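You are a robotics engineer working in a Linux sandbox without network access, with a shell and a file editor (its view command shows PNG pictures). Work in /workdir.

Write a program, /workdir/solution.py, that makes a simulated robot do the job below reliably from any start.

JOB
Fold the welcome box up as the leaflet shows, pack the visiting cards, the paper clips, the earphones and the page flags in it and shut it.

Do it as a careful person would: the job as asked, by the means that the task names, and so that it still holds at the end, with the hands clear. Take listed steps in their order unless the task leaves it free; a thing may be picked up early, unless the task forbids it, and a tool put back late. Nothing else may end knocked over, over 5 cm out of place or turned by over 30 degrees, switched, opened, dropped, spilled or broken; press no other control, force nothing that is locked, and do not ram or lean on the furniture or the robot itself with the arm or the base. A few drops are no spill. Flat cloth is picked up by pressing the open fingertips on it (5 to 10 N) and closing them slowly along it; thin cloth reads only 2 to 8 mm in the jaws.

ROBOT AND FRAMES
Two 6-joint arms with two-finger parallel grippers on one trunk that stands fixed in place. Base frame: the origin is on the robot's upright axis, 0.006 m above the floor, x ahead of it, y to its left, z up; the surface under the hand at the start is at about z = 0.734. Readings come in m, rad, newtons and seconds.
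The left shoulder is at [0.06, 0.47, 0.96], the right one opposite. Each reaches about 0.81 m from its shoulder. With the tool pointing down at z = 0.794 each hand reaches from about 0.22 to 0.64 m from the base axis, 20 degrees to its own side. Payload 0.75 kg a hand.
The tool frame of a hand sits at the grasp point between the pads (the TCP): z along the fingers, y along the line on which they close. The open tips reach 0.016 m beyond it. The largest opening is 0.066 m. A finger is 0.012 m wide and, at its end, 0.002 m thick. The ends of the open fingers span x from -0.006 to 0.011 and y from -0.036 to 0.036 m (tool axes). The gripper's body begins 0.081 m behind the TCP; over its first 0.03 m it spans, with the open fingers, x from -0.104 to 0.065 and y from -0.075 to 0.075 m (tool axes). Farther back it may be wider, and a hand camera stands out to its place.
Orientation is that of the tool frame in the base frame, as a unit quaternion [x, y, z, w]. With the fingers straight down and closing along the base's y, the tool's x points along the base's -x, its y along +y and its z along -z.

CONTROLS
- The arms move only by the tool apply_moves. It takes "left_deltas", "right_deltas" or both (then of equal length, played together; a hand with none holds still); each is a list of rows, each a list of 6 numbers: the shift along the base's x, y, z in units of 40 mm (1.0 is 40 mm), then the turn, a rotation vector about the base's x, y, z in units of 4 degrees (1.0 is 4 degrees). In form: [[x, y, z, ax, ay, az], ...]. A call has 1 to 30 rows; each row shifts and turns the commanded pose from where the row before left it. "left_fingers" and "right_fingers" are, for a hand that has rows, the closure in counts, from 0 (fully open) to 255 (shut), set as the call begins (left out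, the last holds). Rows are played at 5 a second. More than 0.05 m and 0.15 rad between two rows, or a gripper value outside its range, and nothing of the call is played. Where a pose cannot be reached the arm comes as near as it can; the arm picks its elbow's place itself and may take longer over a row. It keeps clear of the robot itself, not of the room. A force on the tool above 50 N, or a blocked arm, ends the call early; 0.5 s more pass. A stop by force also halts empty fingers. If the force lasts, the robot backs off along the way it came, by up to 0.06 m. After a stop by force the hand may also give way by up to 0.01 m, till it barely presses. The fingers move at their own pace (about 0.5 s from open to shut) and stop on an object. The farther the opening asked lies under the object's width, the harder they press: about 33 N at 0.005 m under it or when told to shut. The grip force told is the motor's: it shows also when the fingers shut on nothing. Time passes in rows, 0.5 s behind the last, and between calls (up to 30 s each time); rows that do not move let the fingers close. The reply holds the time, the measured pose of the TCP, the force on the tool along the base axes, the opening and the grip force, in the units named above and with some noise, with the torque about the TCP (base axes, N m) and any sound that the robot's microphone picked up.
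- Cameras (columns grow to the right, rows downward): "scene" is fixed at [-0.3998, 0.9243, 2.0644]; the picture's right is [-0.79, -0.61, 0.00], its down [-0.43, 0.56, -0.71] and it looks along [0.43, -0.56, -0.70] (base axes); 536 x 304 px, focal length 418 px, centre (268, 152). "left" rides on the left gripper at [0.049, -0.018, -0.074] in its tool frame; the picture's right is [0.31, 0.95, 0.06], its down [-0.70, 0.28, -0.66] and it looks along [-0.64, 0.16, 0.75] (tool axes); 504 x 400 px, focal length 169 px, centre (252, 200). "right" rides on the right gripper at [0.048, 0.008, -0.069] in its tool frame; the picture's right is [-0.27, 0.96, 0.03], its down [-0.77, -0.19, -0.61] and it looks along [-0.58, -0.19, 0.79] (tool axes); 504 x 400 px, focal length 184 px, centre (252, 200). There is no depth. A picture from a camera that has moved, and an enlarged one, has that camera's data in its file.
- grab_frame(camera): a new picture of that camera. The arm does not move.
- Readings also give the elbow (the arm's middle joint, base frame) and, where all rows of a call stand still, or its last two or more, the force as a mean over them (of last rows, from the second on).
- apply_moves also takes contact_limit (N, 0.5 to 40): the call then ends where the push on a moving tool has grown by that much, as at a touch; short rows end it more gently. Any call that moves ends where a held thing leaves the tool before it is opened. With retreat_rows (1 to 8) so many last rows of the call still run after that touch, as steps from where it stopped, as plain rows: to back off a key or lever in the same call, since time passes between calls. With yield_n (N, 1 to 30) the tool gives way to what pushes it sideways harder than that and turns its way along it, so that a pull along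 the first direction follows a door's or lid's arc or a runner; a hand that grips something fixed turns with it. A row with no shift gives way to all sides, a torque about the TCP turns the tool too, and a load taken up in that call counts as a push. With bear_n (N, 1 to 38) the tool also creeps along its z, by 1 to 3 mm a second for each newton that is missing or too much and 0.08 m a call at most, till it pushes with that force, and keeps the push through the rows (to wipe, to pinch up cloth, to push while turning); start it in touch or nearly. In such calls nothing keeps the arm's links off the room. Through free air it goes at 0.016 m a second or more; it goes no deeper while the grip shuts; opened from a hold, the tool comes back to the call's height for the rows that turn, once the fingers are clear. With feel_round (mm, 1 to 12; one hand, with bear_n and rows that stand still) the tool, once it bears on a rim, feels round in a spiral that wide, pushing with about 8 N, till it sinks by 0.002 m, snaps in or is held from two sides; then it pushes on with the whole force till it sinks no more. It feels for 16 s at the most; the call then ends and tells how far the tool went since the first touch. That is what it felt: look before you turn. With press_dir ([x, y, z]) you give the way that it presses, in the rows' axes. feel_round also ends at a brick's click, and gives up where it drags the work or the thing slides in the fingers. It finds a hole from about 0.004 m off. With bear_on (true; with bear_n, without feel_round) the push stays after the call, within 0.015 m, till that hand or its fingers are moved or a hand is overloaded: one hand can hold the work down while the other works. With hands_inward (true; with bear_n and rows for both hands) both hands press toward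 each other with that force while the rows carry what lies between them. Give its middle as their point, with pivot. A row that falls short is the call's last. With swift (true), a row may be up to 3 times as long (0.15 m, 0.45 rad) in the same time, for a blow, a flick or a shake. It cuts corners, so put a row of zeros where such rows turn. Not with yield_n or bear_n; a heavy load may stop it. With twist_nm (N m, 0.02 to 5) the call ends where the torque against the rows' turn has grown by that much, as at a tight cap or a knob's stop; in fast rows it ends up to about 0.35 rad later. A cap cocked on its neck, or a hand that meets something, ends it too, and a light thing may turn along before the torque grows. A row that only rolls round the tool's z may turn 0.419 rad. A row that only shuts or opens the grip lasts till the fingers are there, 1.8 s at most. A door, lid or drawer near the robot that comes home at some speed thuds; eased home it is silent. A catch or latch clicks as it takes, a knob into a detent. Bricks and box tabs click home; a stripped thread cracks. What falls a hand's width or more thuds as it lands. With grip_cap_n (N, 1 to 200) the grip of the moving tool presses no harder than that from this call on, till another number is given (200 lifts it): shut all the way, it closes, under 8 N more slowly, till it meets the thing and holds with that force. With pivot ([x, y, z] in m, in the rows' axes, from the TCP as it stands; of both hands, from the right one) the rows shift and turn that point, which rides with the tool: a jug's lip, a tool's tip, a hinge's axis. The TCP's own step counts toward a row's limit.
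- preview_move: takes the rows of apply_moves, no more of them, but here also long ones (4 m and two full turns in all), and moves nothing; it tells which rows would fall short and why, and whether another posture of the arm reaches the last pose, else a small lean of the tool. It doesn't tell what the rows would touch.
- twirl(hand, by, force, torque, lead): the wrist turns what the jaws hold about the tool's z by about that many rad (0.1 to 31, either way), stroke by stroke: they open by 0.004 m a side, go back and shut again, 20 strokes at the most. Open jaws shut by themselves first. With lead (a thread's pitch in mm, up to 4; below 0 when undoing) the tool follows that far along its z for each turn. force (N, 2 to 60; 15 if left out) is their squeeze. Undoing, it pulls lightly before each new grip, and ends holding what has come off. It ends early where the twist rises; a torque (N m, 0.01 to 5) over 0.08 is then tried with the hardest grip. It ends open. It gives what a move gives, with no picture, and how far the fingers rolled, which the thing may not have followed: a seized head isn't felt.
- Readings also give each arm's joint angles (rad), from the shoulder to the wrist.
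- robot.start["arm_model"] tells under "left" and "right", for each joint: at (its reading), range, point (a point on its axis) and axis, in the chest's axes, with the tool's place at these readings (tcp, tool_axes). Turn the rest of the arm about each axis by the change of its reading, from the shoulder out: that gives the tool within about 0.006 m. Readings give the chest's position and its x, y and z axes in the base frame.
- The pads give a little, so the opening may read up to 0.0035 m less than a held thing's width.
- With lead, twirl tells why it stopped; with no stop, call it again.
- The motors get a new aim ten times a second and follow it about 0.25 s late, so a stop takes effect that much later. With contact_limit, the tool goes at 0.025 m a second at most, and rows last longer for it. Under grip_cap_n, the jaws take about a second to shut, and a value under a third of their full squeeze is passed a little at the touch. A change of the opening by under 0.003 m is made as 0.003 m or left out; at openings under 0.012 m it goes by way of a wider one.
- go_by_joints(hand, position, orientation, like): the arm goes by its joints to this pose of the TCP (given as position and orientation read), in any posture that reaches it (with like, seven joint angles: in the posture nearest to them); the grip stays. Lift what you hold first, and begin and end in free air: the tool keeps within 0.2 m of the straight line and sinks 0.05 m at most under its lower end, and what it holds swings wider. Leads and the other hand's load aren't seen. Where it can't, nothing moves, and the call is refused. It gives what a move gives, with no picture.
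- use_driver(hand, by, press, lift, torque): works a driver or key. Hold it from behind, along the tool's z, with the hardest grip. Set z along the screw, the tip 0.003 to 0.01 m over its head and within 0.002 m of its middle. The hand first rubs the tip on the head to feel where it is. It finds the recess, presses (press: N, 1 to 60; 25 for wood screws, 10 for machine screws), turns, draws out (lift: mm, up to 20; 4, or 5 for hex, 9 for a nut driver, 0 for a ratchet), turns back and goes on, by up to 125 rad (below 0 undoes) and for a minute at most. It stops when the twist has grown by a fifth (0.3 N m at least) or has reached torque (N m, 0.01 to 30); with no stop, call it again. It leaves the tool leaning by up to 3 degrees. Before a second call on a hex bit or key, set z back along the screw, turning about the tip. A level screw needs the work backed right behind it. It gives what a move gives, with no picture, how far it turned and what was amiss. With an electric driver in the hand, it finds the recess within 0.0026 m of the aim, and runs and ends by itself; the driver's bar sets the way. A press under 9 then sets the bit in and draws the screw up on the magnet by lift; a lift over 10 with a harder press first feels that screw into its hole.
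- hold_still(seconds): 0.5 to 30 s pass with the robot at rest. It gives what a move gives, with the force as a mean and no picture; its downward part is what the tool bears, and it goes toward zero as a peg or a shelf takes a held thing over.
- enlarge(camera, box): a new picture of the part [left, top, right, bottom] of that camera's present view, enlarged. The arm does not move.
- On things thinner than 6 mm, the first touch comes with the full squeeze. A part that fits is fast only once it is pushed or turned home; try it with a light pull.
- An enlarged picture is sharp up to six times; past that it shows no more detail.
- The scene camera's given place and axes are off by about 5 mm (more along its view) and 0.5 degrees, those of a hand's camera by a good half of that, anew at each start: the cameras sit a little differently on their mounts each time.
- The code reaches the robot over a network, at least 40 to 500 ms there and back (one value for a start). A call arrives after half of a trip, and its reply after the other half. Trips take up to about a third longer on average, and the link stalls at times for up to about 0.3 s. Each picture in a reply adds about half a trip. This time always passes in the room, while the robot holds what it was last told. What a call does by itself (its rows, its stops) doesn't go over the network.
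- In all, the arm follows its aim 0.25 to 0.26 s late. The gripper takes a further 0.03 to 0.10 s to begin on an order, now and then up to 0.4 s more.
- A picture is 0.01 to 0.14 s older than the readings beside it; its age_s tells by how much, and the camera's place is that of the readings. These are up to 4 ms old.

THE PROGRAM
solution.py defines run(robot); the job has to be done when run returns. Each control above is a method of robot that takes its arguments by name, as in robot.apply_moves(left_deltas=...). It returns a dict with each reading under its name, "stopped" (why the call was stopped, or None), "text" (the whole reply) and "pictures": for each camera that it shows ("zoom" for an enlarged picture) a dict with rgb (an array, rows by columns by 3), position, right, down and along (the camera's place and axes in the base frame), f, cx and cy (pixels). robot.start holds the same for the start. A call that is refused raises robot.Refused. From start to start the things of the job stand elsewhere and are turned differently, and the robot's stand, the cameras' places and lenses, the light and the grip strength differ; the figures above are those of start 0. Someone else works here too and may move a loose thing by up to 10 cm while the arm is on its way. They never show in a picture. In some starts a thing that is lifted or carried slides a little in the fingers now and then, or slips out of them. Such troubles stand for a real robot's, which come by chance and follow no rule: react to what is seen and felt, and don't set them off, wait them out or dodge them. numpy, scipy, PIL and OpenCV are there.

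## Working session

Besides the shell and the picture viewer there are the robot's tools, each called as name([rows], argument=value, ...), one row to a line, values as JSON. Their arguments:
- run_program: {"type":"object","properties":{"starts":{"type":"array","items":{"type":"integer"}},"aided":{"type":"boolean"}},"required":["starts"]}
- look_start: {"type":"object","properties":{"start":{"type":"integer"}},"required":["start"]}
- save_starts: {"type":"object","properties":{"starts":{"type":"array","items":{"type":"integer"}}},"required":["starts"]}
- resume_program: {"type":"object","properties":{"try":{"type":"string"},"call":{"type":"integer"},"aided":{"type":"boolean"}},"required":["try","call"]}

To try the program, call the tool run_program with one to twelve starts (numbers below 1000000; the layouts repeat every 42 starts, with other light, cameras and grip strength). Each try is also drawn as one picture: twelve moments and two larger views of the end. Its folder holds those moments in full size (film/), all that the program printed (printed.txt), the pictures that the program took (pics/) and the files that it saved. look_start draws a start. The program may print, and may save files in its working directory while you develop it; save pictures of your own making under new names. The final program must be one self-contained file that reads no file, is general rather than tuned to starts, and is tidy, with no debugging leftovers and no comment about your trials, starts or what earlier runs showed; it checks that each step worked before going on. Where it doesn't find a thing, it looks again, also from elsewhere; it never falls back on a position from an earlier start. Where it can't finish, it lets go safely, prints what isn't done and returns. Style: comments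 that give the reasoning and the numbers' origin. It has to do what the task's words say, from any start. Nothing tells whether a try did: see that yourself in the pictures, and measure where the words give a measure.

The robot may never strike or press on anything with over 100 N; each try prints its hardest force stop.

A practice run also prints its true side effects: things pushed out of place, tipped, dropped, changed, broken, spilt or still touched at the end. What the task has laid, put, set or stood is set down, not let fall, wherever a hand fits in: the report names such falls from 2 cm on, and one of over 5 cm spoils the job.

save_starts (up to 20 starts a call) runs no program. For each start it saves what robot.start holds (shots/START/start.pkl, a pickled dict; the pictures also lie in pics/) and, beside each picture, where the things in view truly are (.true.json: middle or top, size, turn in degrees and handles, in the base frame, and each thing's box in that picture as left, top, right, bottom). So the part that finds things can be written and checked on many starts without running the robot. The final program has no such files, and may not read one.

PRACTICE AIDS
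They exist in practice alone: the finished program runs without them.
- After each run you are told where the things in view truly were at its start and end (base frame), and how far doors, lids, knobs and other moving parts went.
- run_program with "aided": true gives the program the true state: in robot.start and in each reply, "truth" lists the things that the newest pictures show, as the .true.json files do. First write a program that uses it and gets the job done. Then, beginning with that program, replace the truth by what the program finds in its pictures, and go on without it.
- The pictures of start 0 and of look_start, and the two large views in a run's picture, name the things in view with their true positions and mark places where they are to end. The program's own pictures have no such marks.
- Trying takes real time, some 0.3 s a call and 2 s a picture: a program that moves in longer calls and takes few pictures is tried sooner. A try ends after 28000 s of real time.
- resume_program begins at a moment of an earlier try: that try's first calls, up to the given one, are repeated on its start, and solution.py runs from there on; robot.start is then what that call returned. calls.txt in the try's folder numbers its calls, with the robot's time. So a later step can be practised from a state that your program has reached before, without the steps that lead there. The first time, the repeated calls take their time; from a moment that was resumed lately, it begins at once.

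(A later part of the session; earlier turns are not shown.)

```bash
cd /workdir && sed -n 1,330p src/d_fold.py
```

```text
# ======================================================================== folding
# All places are in the box's frame and follow from the creases in BLANK: the side walls stand at x = +-86.5,
# the front and back wall at y = -+81.5, and all are about 50 high. Ways through free air pass 30 mm or more
# over them. The hands lean toward their own sides, as far as it takes to keep their 150 mm wide rails apart.

# A panel as the hand meets it: a point under its hinge, the way from there to its free edge, and how far that is.
Leaf = namedtuple('Leaf', 'name hinge out length')
BACK_WALL = Leaf('back wall', 81.5 * EY, EY, 49.1)
LID_HINGE = np.array([0.0, 81.5, 50.6])       # with the back wall upright
WALL_GRIP = np.array([0.0, -78.0, 15.0])      # the fingertips when they hold the finished front wall
ROLL_X = 38.0       # the inner wall is rolled off-centre, which leaves room for the other hand on its top
# Where the back hand presses on the rolled wall. It leans so far toward the robot because the
# robot keeps its two hands apart by their readings, with some 40 mm to spare.
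RIDGE, RIDGE_HAND = np.array([-66.0, -76.0, 54.0]), tool(90, -30, 24)
LID_WORK_Y = -105.0     # with the tray slid this far, the back hand reaches behind the lid and the front hand onto it
FLAP_HAND = tool(270, 0, -45)       # the front hand at the flap


def low_corner(axes, across=0.0):
    """The corner of a fingertip (12 mm wide) that is nearest the table."""
    return TIPS[0] + (6.0 if axes[2, 0] < 0 else -6.0), across, TIPS[2]


def outer_tip(axes, leaf):
    """The low corner of the open finger that is farther from the hinge."""
    return low_corner(axes, WIDE / 2 * np.sign(axes[:, 1] @ leaf.out))


def sweep(arm, leaf, axes, tip, stations, step=5.0):
    """Takes the tip round a hinge; a station is (angle, radius, force toward the hinge, force onward)."""
    aims = []
    for angle, radius, inward, onward in stations:
        spoke, ahead = cos(angle) * leaf.out + sin(angle) * EZ, cos(angle) * EZ - sin(angle) * leaf.out
        aims.append(Aim(leaf.hinge + radius * spoke, axes, tip, onward * ahead - inward * spoke))
    arm.follow(aims, step)
    return ahead


def bearing(angle):
    """The direction that lies this far from upright toward the box's front."""
    return np.array([0.0, -sin(angle), cos(angle)])


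class Job:
    """The steps of the job. Each goes by the angles that were last seen, so it can be begun again.

    `back` is the arm at the lid's end of the blank, `front` the other one, and `home` the work place.
    """

    def __init__(self, rig):
        self.rig, self.eyes = rig, Eyes(rig)
        self.angles, self.packer = self.eyes.angles, Packer(rig, self.eyes)
        self.back = self.front = self.home = self.foothold = None

    # ---------------------------------------------------------------- what the steps share

    def end(self, arm):
        """The sign of y at this arm's end of the box."""
        return 1 if arm is self.back else -1

    def inspect(self, arm, *creases, y=120):
        """Looks down on the box with a free hand: it creeps under every push, and its creases spring back.

        A list among the creases names two in a row, which are measured together.
        """
        chains, end = [names if isinstance(names, list) else [names] for names in creases], self.end(arm)
        for higher in (0, 30, 60):      # the other hand may hide too much, so there are two places at three heights
            views = []
            for x in (-45, 30):
                arm.swing(tool(180, 0, (14 + higher / 6) * end), (x, (y + higher) * end, 170 + higher), opening=WIDE)
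                views.append(self.eyes.view(arm))
            seen = self.eyes.track(views, sum(chains, []))
            for names in chains:
                self.eyes.measure(views, names)
            if seen and self.rig.holder and norm((self.rig.holder.where() - self.foothold)[:2]) > 20:
                raise Trouble('the box has slid from under the holding hand')
            if seen:
                return views
        raise Trouble('the box is not to be seen')

    def hold(self, arm, y, lean, opening=WIDE, flipped=False, x=0.0, newtons=32):
        """Holds the card down at (x, y), with the hand leaning toward its own side, out of the other's way.

        Leaned by 50 degrees, or by 45 if `flipped`, it would rest on a camera instead of its fingertips.
        With a friction of 0.3 at both table and fingers, 32 N stand the other hand's hardest push.
        """
        if self.rig.holder:
            self.let_go(self.rig.holder, 0 if self.rig.holder is arm else 100)
        axes = tool(90 * self.end(arm) * (-1 if flipped else 1), 0, lean * self.end(arm))
        arm.swing(axes, (x, y, 100), low_corner(axes), opening=opening)
        arm.nudge(-91 * EZ)
        arm.settle()
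        if not arm.touch():
            raise Trouble('there is no card under the holding hand')
        arm.press(-newtons * EZ)
        self.keep_holding(arm)

    def keep_holding(self, arm):
        """From now on this arm answers the other's pushes, and every look checks that it is still in its place."""
        self.rig.holder, self.foothold = arm, arm.where()

    def let_go(self, arm, away=100):
        """Eases the hold, rises, and draws back by `away` toward its own side."""
        self.rig.holder = None
        arm.nudge(ZERO, 90 * EZ, 110 * EZ + away * self.end(arm) * EY, force=ZERO)

    def pry(self, arm, leaf, axes, least=9, push=15, lift=4, y=120):
        """Bends a flat panel up by `least` degrees or more, so that a fingertip fits under its edge.

        No tip slides under 3 mm card. But a pad pressed on the card's edge takes it along by friction,
        and a crease bent by 40 degrees keeps about 12.
        """
        tip = outer_tip(axes, leaf)
        # The tip has to land close by: it sticks on the table, and over a long slide it jumps the edge.
        for gap in until(lambda: self.angles[leaf.name] >= least, (3, 4.5, 2, 3, 6, 3), 'a panel would not come off the table'):
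            spot, before = leaf.hinge + (leaf.length + gap) * leaf.out, self.rig.frame
            arm.swing(axes, spot + 80 * EZ, tip, opening=WIDE)
            arm.nudge(-74 * EZ)
            arm.settle()
            # The blank may overhang the table, and then there is nothing to rest the tip on.
            rest = -4 * EZ if arm.touch(reach=4) else ZERO
            arm.go(axes, spot + max(arm.where()[2], -1.5) * EZ, tip=tip, force=rest)
            arm.nudge(-2 * leaf.out, force=rest - 7 * leaf.out)
            arm.give_way(leaf.out)
            if (spot - arm.where()) @ leaf.out < gap + 8:       # else the tip has gone over the edge
                arm.nudge(ZERO, force=rest / 2 - push * leaf.out)
                felt = leaf._replace(hinge=arm.where() - leaf.length * leaf.out)
                # A crease resists most at about 20 degrees and then gives, so the push eases off from there.
                sweep(arm, felt, axes, tip, [(10, leaf.length, push, lift), (28, leaf.length, push, lift + 1),
                                             (40, leaf.length, 0.8 * push, lift), (40, leaf.length, 0.8 * push, lift),
                                             (35, leaf.length + 8, 0, 0)], 4)
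            else:
                arm.go(axes, spot + 8 * leaf.out + 5 * EZ, tip=tip)
            arm.nudge(70 * EZ + 30 * self.end(arm) * EY)
            self.angles[leaf.name] = 20     # here and below, the expected angle is the first guess for the look
            self.inspect(arm, leaf.name, y=y)
            # If the box has slid, the push was too hard; otherwise the pad has slipped and needs more.
            push += -2 if norm(self.rig.frame.to_base(spot) - before.to_base(spot)) > 6 else 2

    def fold(self, arm, leaf, axes, over, y=120):
        """Folds a pried panel to `over` degrees and holds it there; the crease keeps 0.7 of what exceeds some 20."""
        # Pushing 10 mm inside the free edge, the tip does not slip off it when the box creeps.
        tip, edge, radius = outer_tip(axes, leaf), leaf.length, leaf.length - 10
        arm.swing(axes, leaf.hinge + (edge + 5) * leaf.out + 80 * EZ, tip, opening=WIDE)
        arm.nudge(-76 * EZ)
        arm.settle(1.2)
        # Only a low edge has to be wedged up with a push.
        wedge = np.interp(self.angles[leaf.name], (15, 30), (1, 0))
        sweep(arm, leaf, axes, tip, [(4, edge - 5, 3 * wedge, 0), (15, edge - 5, 5 * wedge, 3), (30, edge - 7, 4 * wedge, 4)], 4)
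        # Up to about 50 degrees the edge may cling to the pad, and an arm that trails far behind its aim bears down on it.
        for angle in (45, 60):
            if not arm.insist([sweep(arm, leaf, axes, tip, [(angle, radius, 0, 4)], 4)], 18, within=5):
                raise Trouble('a panel has jammed against the finger')
        ahead = sweep(arm, leaf, axes, tip, [(angle, radius, 0, 3) for angle in [*np.arange(75, over - 5, 15), over]])
        arm.insist([ahead], 6, within=3)
        self.rig.wait(15)       # the crease goes on setting for about that long
        sweep(arm, leaf, axes, tip, [(over - 20, radius + 4, 0, 0), (min(over - 20, 110), edge, 0, 0), (80, edge + 8, 0, 0)], 10)
        arm.go(axes, leaf.hinge + 15 * leaf.out + 90 * EZ, tip=tip)
        self.angles[leaf.name] = 0.7 * (over - 18)
        self.inspect(arm, leaf.name, y=y)

    # ---------------------------------------------------------------- making ready

    def look(self):
        """Finds the blank, calibrates on it, and gives each arm the end that is nearer to it."""
        self.eyes.find_blank()
        self.eyes.calibrate()
        frame = self.rig.frame
        self.back, self.front = self.rig.arms[::frame.hand]
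        self.home = Frame([WORK_X, 0, frame.origin[2]], 0, frame.hand)

    def make_room(self):
        """Clears the parts of the table that the blank passes over on its way to the work place."""
        swept = [np.float32([frame.to_base(panel.outline)[:, :2] for frame in (self.rig.frame, self.home)])
                 for panel in BLANK.values()]
        self.packer.clear([cv2.convexHull(corners.reshape(-1, 2)) for corners in swept])

    def drag(self, within=8):
        """Slides the flat blank to the work place, with the corners of the fingertips in its two slots.

        Pressing on the card is not enough: it may cling to the table more than to the fingers.
        """
        rig, arm, slots = self.rig, self.front, np.array([0.0, -75.3, 1.0])

        def there():
            return norm(rig.frame.origin - self.home.origin) < within and abs(rig.frame.yaw) < 0.3 * within

        for _ in until(there, range(6), 'the blank could not be slid to the work place'):
            if rig.holder:
                self.let_go(rig.holder)
            self.eyes.park(self.back)
            start = rig.frame
            shift, yaw = start.from_base(self.home.origin), -start.yaw * start.hand
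            way = [start.moved(*part * shift[:2], part * yaw) for part in np.linspace(0, 1, 5)]
            axes = min((tool(heading, 0, lean) for heading in (90, 270) for lean in (-36, -25, 25)),
                       key=lambda axes: max(arm.strain(Aim(slots, axes), frame) for frame in way))
            arm.swing(axes, slots + 60 * EZ, low_corner(axes), opening=WIDE)
            arm.nudge(-53 * EZ)
            arm.settle(1.2)
            arm.touch()
            arm.press(-6 * EZ)
            arm.grip(12)      # squeezed hard from edge to edge, card may buckle
            if arm.opening > 54:        # the card between the slots is 59 mm wide
                held = arm.where()
                # 5 mm up, the fingertips are clear of the table.
                aims = [Aim(frame.to_base(held + 5 * EZ), frame.tool_to_base(axes), low_corner(axes)) for frame in way]
                with suppress(Trouble):     # if the blank slips out, the look afterwards shows where it lies
                    arm.follow(aims, 5, frame=Frame())
                rig.frame = min(way[::-1], key=lambda frame: norm(frame.to_base(held) - start.to_base(arm.where())))
                arm.nudge(-4 * EZ)
            arm.release()
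            arm.nudge(20 * EZ, 60 * EZ)
            self.inspect(arm, y=60)

    # ---------------------------------------------------------------- leaflet 2 and 3: sides and ears

    def fold_sides(self):
        """Pries both sides off the table and folds them in. They rest at about 77 degrees; 64 will do for the ears."""
        arm = self.back
        grips = [(Leaf(('side', side), np.array([86.5 * side, 55, 0]), side * EX, 49.3), tool(90, 10 * side, 23 + 13 * side))
                 for side in (-1, 1)]
        for least in until(lambda: min(self.angles[name] for name in SIDE_WALLS) > 64, (9, 14, 18), 'a side would not stay up'):
            self.drag(20)
            for leaf, axes in grips:
                if self.angles[leaf.name] < least:
                    # Prying pushes hard: unless it is held on the line of the push, the blank turns away.
                    self.hold(self.front, 50, 40, 0, x=-25 * leaf.out[0])
                    self.inspect(arm, y=190)
                    self.pry(arm, leaf, axes, least, y=190)
            self.hold(self.front, -52, 45, newtons=24)
            self.inspect(arm)
            for leaf, axes in grips:
                if self.angles[leaf.name] < 74:
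                    self.fold(arm, leaf, axes, 132)       # at 135 the ears meet the flat walls

    def fold_ear(self, arm, side, over):
        """Turns an ear in round its upright crease.

        Pushed at its top, the ear would lean the side wall in and jam on the table. So the flat inner face of
        one finger starts it low down, and the hand then turns so that the finger's edge takes it on.
        """
        end = self.end(arm)

        def axes(angle):
            return tool(end * (90 + side * np.clip(15 + angle / 2, 0, 45)), 10 * side * np.clip(1.5 - angle / 90, 0, 1),
                        end * (28 if side > 0 else 8 + angle / 10))

        def station(angle, radius, height, across=15):
            point = side * (90 - radius * sin(angle)), end * (78 + radius * cos(angle)), height
            return Aim(point, axes(angle), (3, across * side * end, 16))

        tip = 3, WIDE / 2 * side * end, 16
        arm.swing(axes(-30), (126 * side, 122 * end, 90), tip, opening=WIDE)
        arm.go(axes(-30), (124 * side, 122 * end, 35), (116 * side, 122 * end, 14), tip=tip)
        arm.settle()
        arm.follow([station(-5, 44, 13, WIDE / 2)], 8)
        # The side wall leans out, so the ear rises as it comes in, and the finger has to rise with it.
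        arm.follow([station(angle, 44 + angle / 22, 13 + angle / 12) for angle in [*range(20, over, 14), over]], 8, opening=30)
        self.rig.wait(12)
        arm.follow([station(over - 30, 48, 28), station(75, 46, 35), station(70, 44, 90)], 15)

    def hold_for_ears(self, arm):
        """The other hand holds the base down while this one folds the ears at its end."""
        if arm is self.front:
            self.hold(self.back, 30, 38, 0)
        elif self.angles['front wall'] < 20:
            self.hold(self.front, -52, 45, newtons=24)
        else:       # over the raised front wall the hand has to stand steeper
            self.hold(self.front, -25, 26, flipped=True)
        self.inspect(arm)

    def fold_ears(self):
        """Folds the ears till they rest within 9 degrees of square: one that stands out comes down on its wall and jams it."""
        for arm, kind in ((self.back, 'back ear'), (self.front, 'front ear')):
            for side in (-1, 1):
                for over in until(lambda: self.angles[kind, side] > 81, (140, 146, 150), 'an ear would not stay in'):
                    if self.rig.holder in (None, arm):
                        self.hold_for_ears(arm)
                    self.fold_ear(arm, side, over)
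                    self.angles[kind, side] = 0.7 * (over - 14)
                    self.inspect(arm, ('side', side), (kind, side))

    # ---------------------------------------------------------------- leaflet 4 and 5: the double front wall

    def push_wall_upright(self, y, push):
        """From under the inner wall, spreads the fingers till the lower one holds the front wall's outside at `y`.

        Pushed at the far end alone, the weak crease at the wall's top would bend instead of the one at its foot.
        """
        arm = self.front
        # The fingers open at once, so they do it in steps: else the upper one would jump the inner wall's edge.
        for point, lean, opening in (((-142, 60), 40, 16), ((-130, 67), 50, 33), ((-115, 72), 60, 50), ((-95, 76), 66, 50)):
            arm.go(tool(180, 0, -lean), (ROLL_X, *point), tip=(3, opening / 2, 16), force=2 * EY, step=5, opening=opening)
        arm.go(tool(180, 0, -66), (ROLL_X, y, 39), tip=(3, -25, 16), force=push * EY, step=4)
        arm.insist([EY], 13, within=2.5)

    def raise_front_wall(self):
        """Pries the blank's front end up, gets the fingers under it and creases the wall, which then rests at about 52 degrees."""
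        arm, axes = self.front, tool(180, 0, -30)
        for least in until(lambda: self.angles['front wall'] > 33, (9, 14, 18), 'the front wall would not come up'):
            if self.rig.holder is not self.back:
                self.hold(self.back, 30, 38, 0)
                self.inspect(arm)
            self.pry(arm, Leaf('wall top', -112 * EY, -EY, 72.3), tool(180, 0, -12), least, push=10, lift=2)
            arm.swing(axes, (ROLL_X, -205, 50), opening=0)
            arm.go(axes, (ROLL_X, -195, 3))
            arm.settle(1.5)
            walls = Leaf('front wall', np.array([ROLL_X, -81.6, 0.0]), -EY, 102.7)
            sweep(arm, walls, axes, TIPS, [(2, 98, 2, 0), (15, 96, 3, 2), (30, 91, 2, 2)])
            self.push_wall_upright(-81, 6)
            self.rig.wait(12)
            arm.nudge(-50 * EY, -90 * EY + 40 * EZ, force=ZERO, step=10)
            self.angles.update({'front wall': 52, 'wall top': 23, 'inner wall': 5})
            self.let_go(self.back, 40)
            self.inspect(arm, 'front wall')

    def pin_ears(self):
        """Lays one finger on each back ear; drawn together, the ears hold both sides upright and the box down."""
        arm, axes, flank = self.back, tool(90, 0, 58), (22.4, 0, -29)       # the fingers' edge, 45 mm from their tips
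        arm.swing(axes, (0, 80, 110), flank, opening=WIDE)
        arm.nudge(-44 * EZ)
        arm.settle()
        arm.go(axes, (0, 80, 49), tip=flank, force=(0, -1, -8), step=3)
        # Until the ears stand on the base, a hard push wedges them apart and they swing out.
        for opening in (60, 54, 49, 44, 38):
            arm.go(axes, (0, 75 + opening / 15, arm.where()[2] - 2), tip=flank, force=(0, -1, -12), step=3, opening=opening)
        # The ears turn on their creases, so only the table's friction keeps the box from sliding.
        arm.press((0, -1, -27))
```

```bash
cd /workdir && sed -n 331,743p src/d_fold.py; cat src/f_main.py
```

```text
        if not 32 < arm.where()[2] < 43:        # 38 with the sides upright
            raise Trouble('the fingers have missed the back ears')
        self.keep_holding(arm)

    def roll_inner_wall(self):
        """One finger holds the front wall up from outside while the other turns the inner wall over the ears."""
        arm, wall = self.front, 86
        ridge = np.array([ROLL_X, -81.6, CARD / 2]) + 49.3 * bearing(90 - wall)
        arm.go(tool(180, 0, -40), (ROLL_X, -185, 55))
        self.push_wall_upright(ridge[1] - 1, 3)
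        # The bends of the two top creases, and a lean that keeps the outer finger below the wall's top.
        for top, inner, lean in ((42, 13, 53), (60, 15, 38), (77, 15, 26), (90, 20, 20), (92, 38, 14), (92, 53, 8), (92, 64, 5)):
            ahead = bearing(-wall - top - inner)
            point = ridge + 6.5 * bearing(90 - wall - top) + 35 * bearing(90 - wall - top - inner) - 2 * ahead
            opening = (point[1] - ridge[1] + 2.5) / cos(lean)
            arm.go(tool(180, 0, -lean), point, tip=(3, opening / 2, 16), force=3 * ahead + 2 * EY, step=4, opening=opening)
            if not arm.insist([EY, EZ], 11, within=3) and norm(arm.lag()) > 16:
                raise Trouble('the inner wall has jammed')

    def pinch_walls(self):
        """Slides the fingers down over the rolled wall and pinches the inner wall against the outer one."""
        arm = self.front

        def tilt(angle, y, **options):
            arm.go(tool(180, 0, -angle), *[(ROLL_X, y, np.clip(arm.where()[2], 5, 12))] * 5, force=-3 * EZ, **options)

        for _ in range(6):
            for down in range(10, 28, 3):       # no harder than it takes to wedge the fingers down over both walls
                arm.go(tool(180, 0, -4), (ROLL_X, -73, np.clip(arm.where()[2] - 2, 8, 22)), force=-down * EZ, step=3, opening=23)
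                if arm.where()[2] < 10:
                    break
            tilt(-3, -74)
            tilt(-3, -76, opening=0)
            # Rocking shears the inner wall up, so that its tabs scrape on over the base. They are over
            # their slots once the jaws are as near as the three layers of card, and those lie about y = -78.4.
            for angle in (2, 6, 9, 2):
                tilt(angle, -78)
                if 6 < arm.opening < 9.5 and arm.where()[2] < 14:
                    arm.go(tool(180), arm.where(), force=-8 * EZ)
                    self.rig.frame = self.rig.frame.moved(0, arm.where()[1] + 78.4)
                    return
        raise Trouble('the tabs did not get over their slots')

    def tabs_are_in(self):
        """Each of the two tabs clicks as it enters its slot, where no camera sees it."""
        return self.rig.sounds.count('click') >= 2

    def bear_on_wall(self, newtons):
        """The back hand presses on the wall's top with the middle of its fingertips' 12 mm edge, square to that edge."""
        arm, axes, ridge = self.back, RIDGE_HAND, RIDGE

        def seated():
            _, y, z = arm.where()       # the wall is 52 mm high; a tip that has slid off sinks by 10 mm or more
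            return abs(y - ridge[1]) < 5 and 45 < z < 60

        for _ in range(5):
            if not seated():
                arm.nudge(ZERO, max(72 - arm.where()[2], 0) * EZ, force=ZERO)
                arm.go(axes, ridge + 20 * EZ, ridge + 12 * EZ, step=8)
                arm.settle(1.2)
                arm.go(axes, ridge - 6 * EZ, step=3)       # so far out, the tip trails its aim by that much
            arm.press(-newtons * bearing(-18))
            if seated():
                return
        raise Trouble('the fingertips keep sliding off the front wall')

    def press_tabs(self):
        """The pinch takes the tabs half a mm past their slots; as it opens, they spring back and are pressed in."""
        self.let_go(self.back, 0)
        way = [RIDGE + (-10, 106, 46), RIDGE + (-10, 46, 30), RIDGE + 20 * EZ]
        self.back.swing(RIDGE_HAND, way[0], opening=0)
        self.back.go(RIDGE_HAND, *way, step=15)
        # Too light a push lets the tabs pass over their slots, and too hard a one holds them fast on the base.
        for newtons in (18, 24, 14, 28, 22, 32):
            self.bear_on_wall(newtons)
            if not self.tabs_are_in():
                self.front.nudge(*[ZERO] * 5, opening=0, grip_cap_n=15)
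            self.front.press(ZERO)      # else the hand would strike the base as it opens
            self.front.nudge(*[ZERO] * 5, opening=15, grip_cap_n=200)
            if self.tabs_are_in():
                break
        self.bear_on_wall(36)       # a tab clicks as it enters; this pushes it home, well short of the robot's 50 N stop
        self.rig.wait(25)       # tight tabs creep in, by a tenth of a mm a second
        self.back.go(RIDGE_HAND, self.back.aim().point, *way[::-1], step=15)

    def roll_and_press(self):
        """With the sides held upright by the back ears, rolls the inner wall over the front ears and presses its tabs in."""
        self.front.swing(tool(180, 0, -14), (0, -200, 170))
        self.inspect(self.back, *BACK_EARS)
        self.fold_ears()
        if self.rig.holder:
            self.let_go(self.front, 150)
        self.pin_ears()
        resting = {name: self.angles[name] for name in SIDE_WALLS}
        self.angles.update(dict.fromkeys(SIDE_WALLS, 90))
        self.inspect(self.front)
        self.angles.update(resting)
        self.front.swing(tool(180, 0, -40), (ROLL_X, -195, 110), opening=0)
        self.angles.update(dict.fromkeys(FRONT_WALLS, 45))       # as they would rest if let go
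        self.rig.sounds.clear()
        try:
            self.roll_inner_wall()
            self.pinch_walls()
            self.press_tabs()
        finally:
            if self.tabs_are_in():
                self.angles.update(dict.fromkeys(FRONT_WALLS + SIDE_WALLS + FRONT_EARS, 90))
            self.release_wall(WIDE)     # a wall that springs out would wedge itself between narrower fingers
        if not self.tabs_are_in():
            raise Trouble('the tabs have not clicked into their slots')

    def lock_front_wall(self):
        """Locks the double wall, unless its tabs are in already: rolling a locked wall would only shove the box about."""
        if not self.tabs_are_in():
            self.roll_and_press()
        self.eyes.park(self.back)
        self.inspect(self.front, y=60)

    # ---------------------------------------------------------------- leaflet 6 and 7: back wall, wings and flap

    def grip_wall(self, y):
        """The front hand takes the tray by its double wall and slides it to `y` from the work place."""
        arm, axes = self.front, tool(180, -8)
        arm.swing(axes, WALL_GRIP + 95 * EZ, opening=36)
        arm.nudge(-50 * EZ)
        arm.settle()
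        arm.go(axes, WALL_GRIP, step=10)
        arm.nudge(*[ZERO] * 4, opening=3)
        if not 6 < arm.opening < 12:      # the wall is 9.5 mm thick
            raise Trouble('the hand missed the front wall')
        self.rig.frame = self.home.moved(0, y)
        arm.go(axes, WALL_GRIP, step=10)

    def release_wall(self, opening=36):
        """The front hand opens and rises off the wall."""
        self.rig.holder = None
        self.front.nudge(ZERO, ZERO, force=ZERO, opening=opening)
        self.front.nudge(100 * EZ)

    def tuck_ears(self):
        """Bends the back ears fully in: the back wall jams under any that stands out."""
        arm = self.back
        self.grip_wall(LID_WORK_Y)
        self.inspect(arm, *BACK_EARS)
        for side in (1, -1):
            def station(angle, height=28):
                return side * (88 - 46 * sin(angle)), 78 + 46 * cos(angle), height

            axes, self.angles['back ear', side] = tool(90, 0, 32 + 4 * side), self.angles['back ear', side] - 4
            for over in until(lambda: self.angles['back ear', side] > 82, (140, 146, 150), 'an ear would not stay in'):
                arm.swing(axes, station(35, 110), opening=0)
                arm.go(axes, station(35))
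                arm.settle()
                arm.go(axes, *map(station, (55, 75, 90, 105, 120, 130, over)), step=6)
                self.rig.wait(12)
                arm.go(axes, *map(station, (110, 80, 55)), station(55, 110), step=12)
                self.angles['back ear', side] = 90
                self.inspect(arm, ('back ear', side))

    def lift_lid(self):
        """The front hand rocks the gripped tray forward, so that the other gets its fingers under the lid."""
        arm, axes, edge = self.back, tool(180, 0, 70), -83.0 * EY

        def rocked(tilt):
            return Aim(edge + turn(EX, tilt) @ (WALL_GRIP - edge), turn(EX, tilt) @ tool(180, -8))

        arm.swing(axes, (0, 350, 150), opening=0)
        arm.go(axes, (0, 345, 95))
        self.front.follow([rocked(tilt) for tilt in (10, 20, 28)], 5)       # that lifts the flap's edge by 190 mm
        arm.go(axes, (0, 330, 62), (0, 258, 62), step=12)
        self.front.follow([rocked(tilt) for tilt in (20, 10, 0)], 5)
        self.release_wall()

    def get_behind_lid(self):
        """From under the lid's end, lifts the lid so steeply that the hand's rail passes behind it."""
        upper = 2, 30, 16
        self.back.go(tool(180, 0, 70), (0, 205, 100), step=8)
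        self.back.go(tool(180, 0, 70), (0, 175, 100), step=8)
        self.back.go(tool(180, 0, 70), (0, 160, 120), (0, 135, 85), tip=upper, step=6, opening=60)
        self.back.go(tool(180, 0, 60), (0, 130, 70), tip=upper, step=6)

    def raise_back_wall(self, gripped=False):
        """Gets the back hand behind the wall and pushes it upright against the ears; it then rests at about 40 degrees."""
        arm, axes, wall, tip = self.back, tool(180, 0, 41), BACK_WALL, (2, 1, 16)
        for push in until(lambda: self.angles['back wall'] > 25, (13, 17, 21), 'the back wall would not come up'):
            if not gripped:
                self.grip_wall(LID_WORK_Y)
            gripped = False
            self.lift_lid()
            self.hold(self.front, -18, 26, flipped=True)
            self.get_behind_lid()
            arm.follow([Aim((0, 138, 28), tool(180, 0, 46), tip), Aim((0, 138, 6), axes, tip)], 6, opening=0)
            arm.settle()
            arm.go(axes, (0, 138, 2), tip=tip)
            # Of the two creases in a row, the one that gives first takes the whole bend. If that was the
            # lid's, the wall still lies flat and has to be pried up by its edge.
            arm.go(axes, (0, 120, 2), tip=tip, step=2)
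            if arm.where()[1] > 127:
                arm.press(-push * wall.out)
                arm.give_way(wall.out)
                felt = wall._replace(hinge=arm.where() - wall.length * wall.out)
                sweep(arm, felt, axes, tip, [(angle, wall.length, push * (1 - angle / 150), 5) for angle in range(10, 71, 15)], 4)
            sweep(arm, wall, axes, tip, [(60, 42, 0, 1), (83, 38, 0, 4)], 4)
            self.rig.wait(8)
            sweep(arm, wall, tool(180, 0, 55), tip, [(70, 52, 0, 0), (35, 65, 0, 0), (25, 260, 0, 0)], 15)
            self.let_go(self.front, 0)
            self.angles.update({'back wall': 45, 'lid': 10})
            self.inspect(self.front, ['back wall', 'lid'], y=30)

    def fold_back_wall(self):
        self.tuck_ears()
        self.raise_back_wall(gripped=True)

    def lay_lid(self):
        """Lays the creased back wall and the lid down again: only on the table can the lid's panels be creased."""
        arm, axes = self.back, tool(90, 0, 8)
        self.hold(self.front, -18, 26, flipped=True)
        arm.swing(axes, (-112, 290, 210), opening=0)
        # The fingers come in beside the lid and push it back, and then get onto the back wall.
        arm.go(axes, (-112, 100, 210), (-105, 100, 160), (-100, 150, 155), (-95, 190, 130),
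               (-60, 220, 100), (0, 165, 65), (0, 112, 45), step=15)
        sweep(arm, BACK_WALL, axes, TIPS, [(angle, 43, 0, -4) for angle in (45, 30, 15, 5)], 4)
        arm.press(-10 * EZ)
        self.rig.wait(10)
        arm.go(axes, (0, 135, 20), (0, 250, 120), step=15)
        self.angles.update({'back wall': 0, 'lid': 0})
        self.inspect(arm, y=350)

    def fold_lid_panels(self):
        """Creases the wings and the flap, with the lid held flat on the table."""
        arm = self.back
        if self.angles['back wall'] + self.angles['lid'] > 10:
            self.lay_lid()
        # Wings that rest square pass inside the side walls; the flap has to rest at about 70 degrees,
        # because it is its spring against the front wall that keeps the lid shut. Each panel is
        # listed with the hand's axes, the bend that leaves it so, and the least that will do.
        panels = [(Leaf(('wing', side), np.array([82.0 * side, 248, 0]), side * EX, 41.3),
                   tool(270, 10 * side, 18 + 6 * side), 151, 80) for side in (1, -1)]
        panels.append((Leaf('flap', 283.5 * EY, EY, 42), tool(180, 0, 14), 118, 58))

        def unfolded():
            return [(leaf, axes, over, least) for leaf, axes, over, least in panels if self.angles[leaf.name] < least]

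        for more in until(lambda: not unfolded(), (0, 5, 9, 9), 'a panel of the lid would not stay up'):
            for wing, axes, *_ in panels[:2]:
                if self.angles[wing.name] < 9 + more:
                    self.hold(self.front, 186, 38, 0, flipped=True, x=-25 * wing.out[0])
                    self.inspect(arm, y=350)
                    in_line_with_hold = wing._replace(hinge=wing.hinge - 52 * EY)
                    self.pry(arm, in_line_with_hold, axes, 9 + more, y=350)
            self.hold(self.front, 156, 30, flipped=True)
            self.inspect(arm, y=310)
            for leaf, axes, over, least in unfolded():
                self.pry(arm, leaf, axes, 9 + more, y=310)
                self.fold(arm, leaf, axes, over + more * (self.angles[leaf.name] > least - 15), y=310)
        self.let_go(self.front, 0)

    def stand_lid_up(self):
        """Raises the back wall again and slides the tray back to where both hands reach into it."""
        self.raise_back_wall()
        self.eyes.park(self.back)
        self.grip_wall(0)
        self.release_wall()
        self.inspect(self.front, ['back wall', 'lid'], y=60)

    # ---------------------------------------------------------------- packing

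    def pack(self):
        """Puts the packs in one by one and looks into the box after each; six moves are needed, the rest are spare."""
        packer = self.packer
        packer.slots = packer.slots or packer.arrange()
        for _ in until(lambda: packer.take_stock(self.inspect(self.front, y=30)), range(14), 'not all four packs lie in the box'):
            in_the_way = [slot for slot in packer.slots[:2] if packer.empty[0].end < 0 and slot not in packer.pushed]
            if in_the_way:
                packer.push_back(self.front, in_the_way[0])
            else:
                packer.put_in(packer.empty[0])

    # ---------------------------------------------------------------- leaflet 8: shutting

    def tip_lid(self, *angles):
        """The lower finger holds the back wall upright while the upper one tips the lid forward."""
        lower = np.array([0, 83.0, 38.0])
        for angle in angles:
            span = LID_HINGE + turn(EX, angle) @ [0, CARD / 2, 48] - lower
            axes = tool(180, 0, np.degrees(np.arctan2(span[2], -span[1])))
            self.back.go(axes, lower, tip=(2, norm(span) / 2, 16), force=(0, -7, -3), step=4, opening=norm(span))

    def brace(self):
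        """Sets the front hand against the front wall, so that the other cannot push the box away."""
        arm = self.front
        arm.swing(FLAP_HAND, (0, -135, 100), FOREMOST, opening=WIDE)
        arm.go(FLAP_HAND, (0, -125, 40), (0, -95, 30), tip=FOREMOST)
        arm.settle()
        arm.go(FLAP_HAND, (0, -83.5, 30), tip=FOREMOST, step=3)
        self.keep_holding(arm)

    def sight_lid(self, flap):
        """The front hand backs off and looks at the lid from the front; gives its angle from upright.

        The camera is then about level with the box's top. From any higher, a lid that is ajar
        has the same silhouette as one that is shut.
        """
        self.front.go(FLAP_HAND, (0, -115, self.front.where()[2]), (0, -110, 35), tip=FOREMOST, step=8)
        view, tilts = self.eyes.view(self.front), np.arange(50.0, 92.0)
        # The flap lies in shade, and the arm behind it is dark too: so what is dark but not brown counts against it.
        card = view.card(darkest=-2.0) - 0.3
        rims = (folded({**self.angles, 'back wall': 89, 'lid': angle + 1, 'flap': flap}, RIM_MARKS) for angle in tilts)
        return tilts[np.argmax([(card * silhouette(view, self.rig.frame.to_base(rim))).sum() for rim in rims])]

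    def tuck_flap(self, angle):
        """With the lid tipped to `angle`, pushes the flap in and leads it down; tells whether it is behind the front wall."""
        back, front = self.back, self.front
        self.tip_lid(30, 42, 54, angle)
        self.rig.holder = None
        back.press((0, -1, -3))
        front.nudge(-15 * EY, force=ZERO, step=2)
        # The flap's edge passes the wall's top with the lid at 75 degrees; 3 either way allow for the error of the sighting.
        lid = self.sight_lid(self.angles['flap'])
        if lid <= 72:
            # Pushed straight toward the lid's hinge, the flap bends and the lid stays where it is.
            line = unit(153 * bearing(lid) + 22 * bearing(lid + self.angles['flap']))
            front.go(FLAP_HAND, (0, -120, 100), LID_HINGE + 185 * line, tip=FOREMOST, step=15)
            front.settle()
            # The wall's inside is 155 mm from the hinge; the finger trails its aim by 4 mm, and the back wall gives by 2.
            front.go(FLAP_HAND, LID_HINGE + 144 * line, tip=FOREMOST, step=4)
            held = back.aim()
            self.rig.follow({front: [Aim(point, FLAP_HAND, FOREMOST, np.array([0, 2, -2])) for point in ((0, -61, 77), (0, -67, 64))],
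                             back: [held._replace(axes=turn(EX, part * (81 - lid)) @ held.axes) for part in (0.5, 1)]}, 3, {back: 54})
            front.nudge(-25 * EY, force=ZERO, step=8)
            lid = self.sight_lid(94)
        return lid >= 78

    def shut(self):
        """The back hand brings the lid down while the front hand tucks the flap in; then both let go and look."""
        back, front = self.back, self.front
        for _ in range(3):
            self.brace()
            back.swing(tool(180, 0, 70), (0, 320, 150), opening=0)
            back.go(tool(180, 0, 70), (0, 310, 75), (0, 250, 70), step=12)
            self.get_behind_lid()
            back.go(tool(180, 0, 60), (0, 125, 38), tip=(2, 30, 16), step=6)
            back.settle()
            for angle in (60, 56, 62, 52):
                if self.tuck_flap(angle):
                    # The front hand comes round the lid's edge and presses the lid home, 20 mm behind it.
                    front.go(FLAP_HAND, (0, -110, 100), (0, -85, 115), (0, -53, 110), tip=FOREMOST, step=15)
                    front.go(FLAP_HAND, (0, -53, 58), tip=FOREMOST, step=3)
                    front.insist([EZ], 10)
                    self.rig.wait(20)
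                    break
                self.brace()
            self.rig.holder = None
            back.nudge(ZERO, 20 * EY + 20 * EZ, 230 * EY + 70 * EZ, force=ZERO, step=8)
            self.let_go(front)
            self.eyes.park(back)
            self.rig.wait(20)       # the flap holds the lid by friction alone, so give it time to creep
            if self.sight_lid(90) >= 86:        # beyond 87 degrees, the lid's edge no longer shows against the room
                return
            self.angles.update({'back wall': 88, 'lid': 80})
            self.inspect(front, ['back wall', 'lid'], y=60)
        raise Trouble('the lid would not stay shut')

    # ---------------------------------------------------------------- the whole job

    def stand_clear(self):
        """Both hands ease off, set down what they hold, rise and go aside; the upper one goes first."""
        self.rig.holder, left = None, sorted(self.rig.arms, key=lambda arm: -arm.where()[2])
        for _ in range(2):      # one hand may have been in the other's way
            for arm in left[:]:
                try:
                    arm.aim_here()
                    if arm.laden:
                        arm.touch(reach=arm.where()[2])
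                    arm.release(arm.opening + 12)
                    arm.nudge(max(130 - arm.where()[2], 0) * EZ, step=10)
                    self.eyes.park(arm)
                    arm.settle(4)
                    left.remove(arm)
                except Trouble as trouble:
                    print('While standing clear:', trouble)

    def attempt(self, step):
        """Does a step, three times at most, standing clear and looking anew after any trouble; tells whether it worked."""
        for again in range(3):
            try:
                if again and self.front:
                    self.inspect(self.front, y=60)
                step()
                return True
            except Exception as trouble:        # whatever has gone wrong, the hands must not be left pressing
                print('Trouble:', trouble)
                self.stand_clear()
        return False

    def do(self):
        """Goes through the steps for as long as they work, and ends with both hands clear."""
        steps = [('find the blank', self.look),
                 ('make room for it', self.make_room),
                 ('slide it to the work place', self.drag),
                 ('fold the sides up', self.fold_sides),
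                 ('fold the ears in', self.fold_ears),
                 ('fold the front wall up', self.raise_front_wall),
                 ('lock its tabs', self.lock_front_wall),
                 ('fold the back wall up', self.fold_back_wall),
                 ("fold the lid's wings and flap", self.fold_lid_panels),
                 ('stand the lid up', self.stand_lid_up),
                 ('pack the four things', self.pack),
                 ('shut the lid', self.shut)]
        while steps and self.attempt(steps[0][1]):
            steps.pop(0)
        self.stand_clear()
        print('Not done: ' + '; '.join(name for name, _ in steps) if steps else 'The box is folded, packed and shut.')


def run(robot):
    Job(Rig(robot)).do()
```

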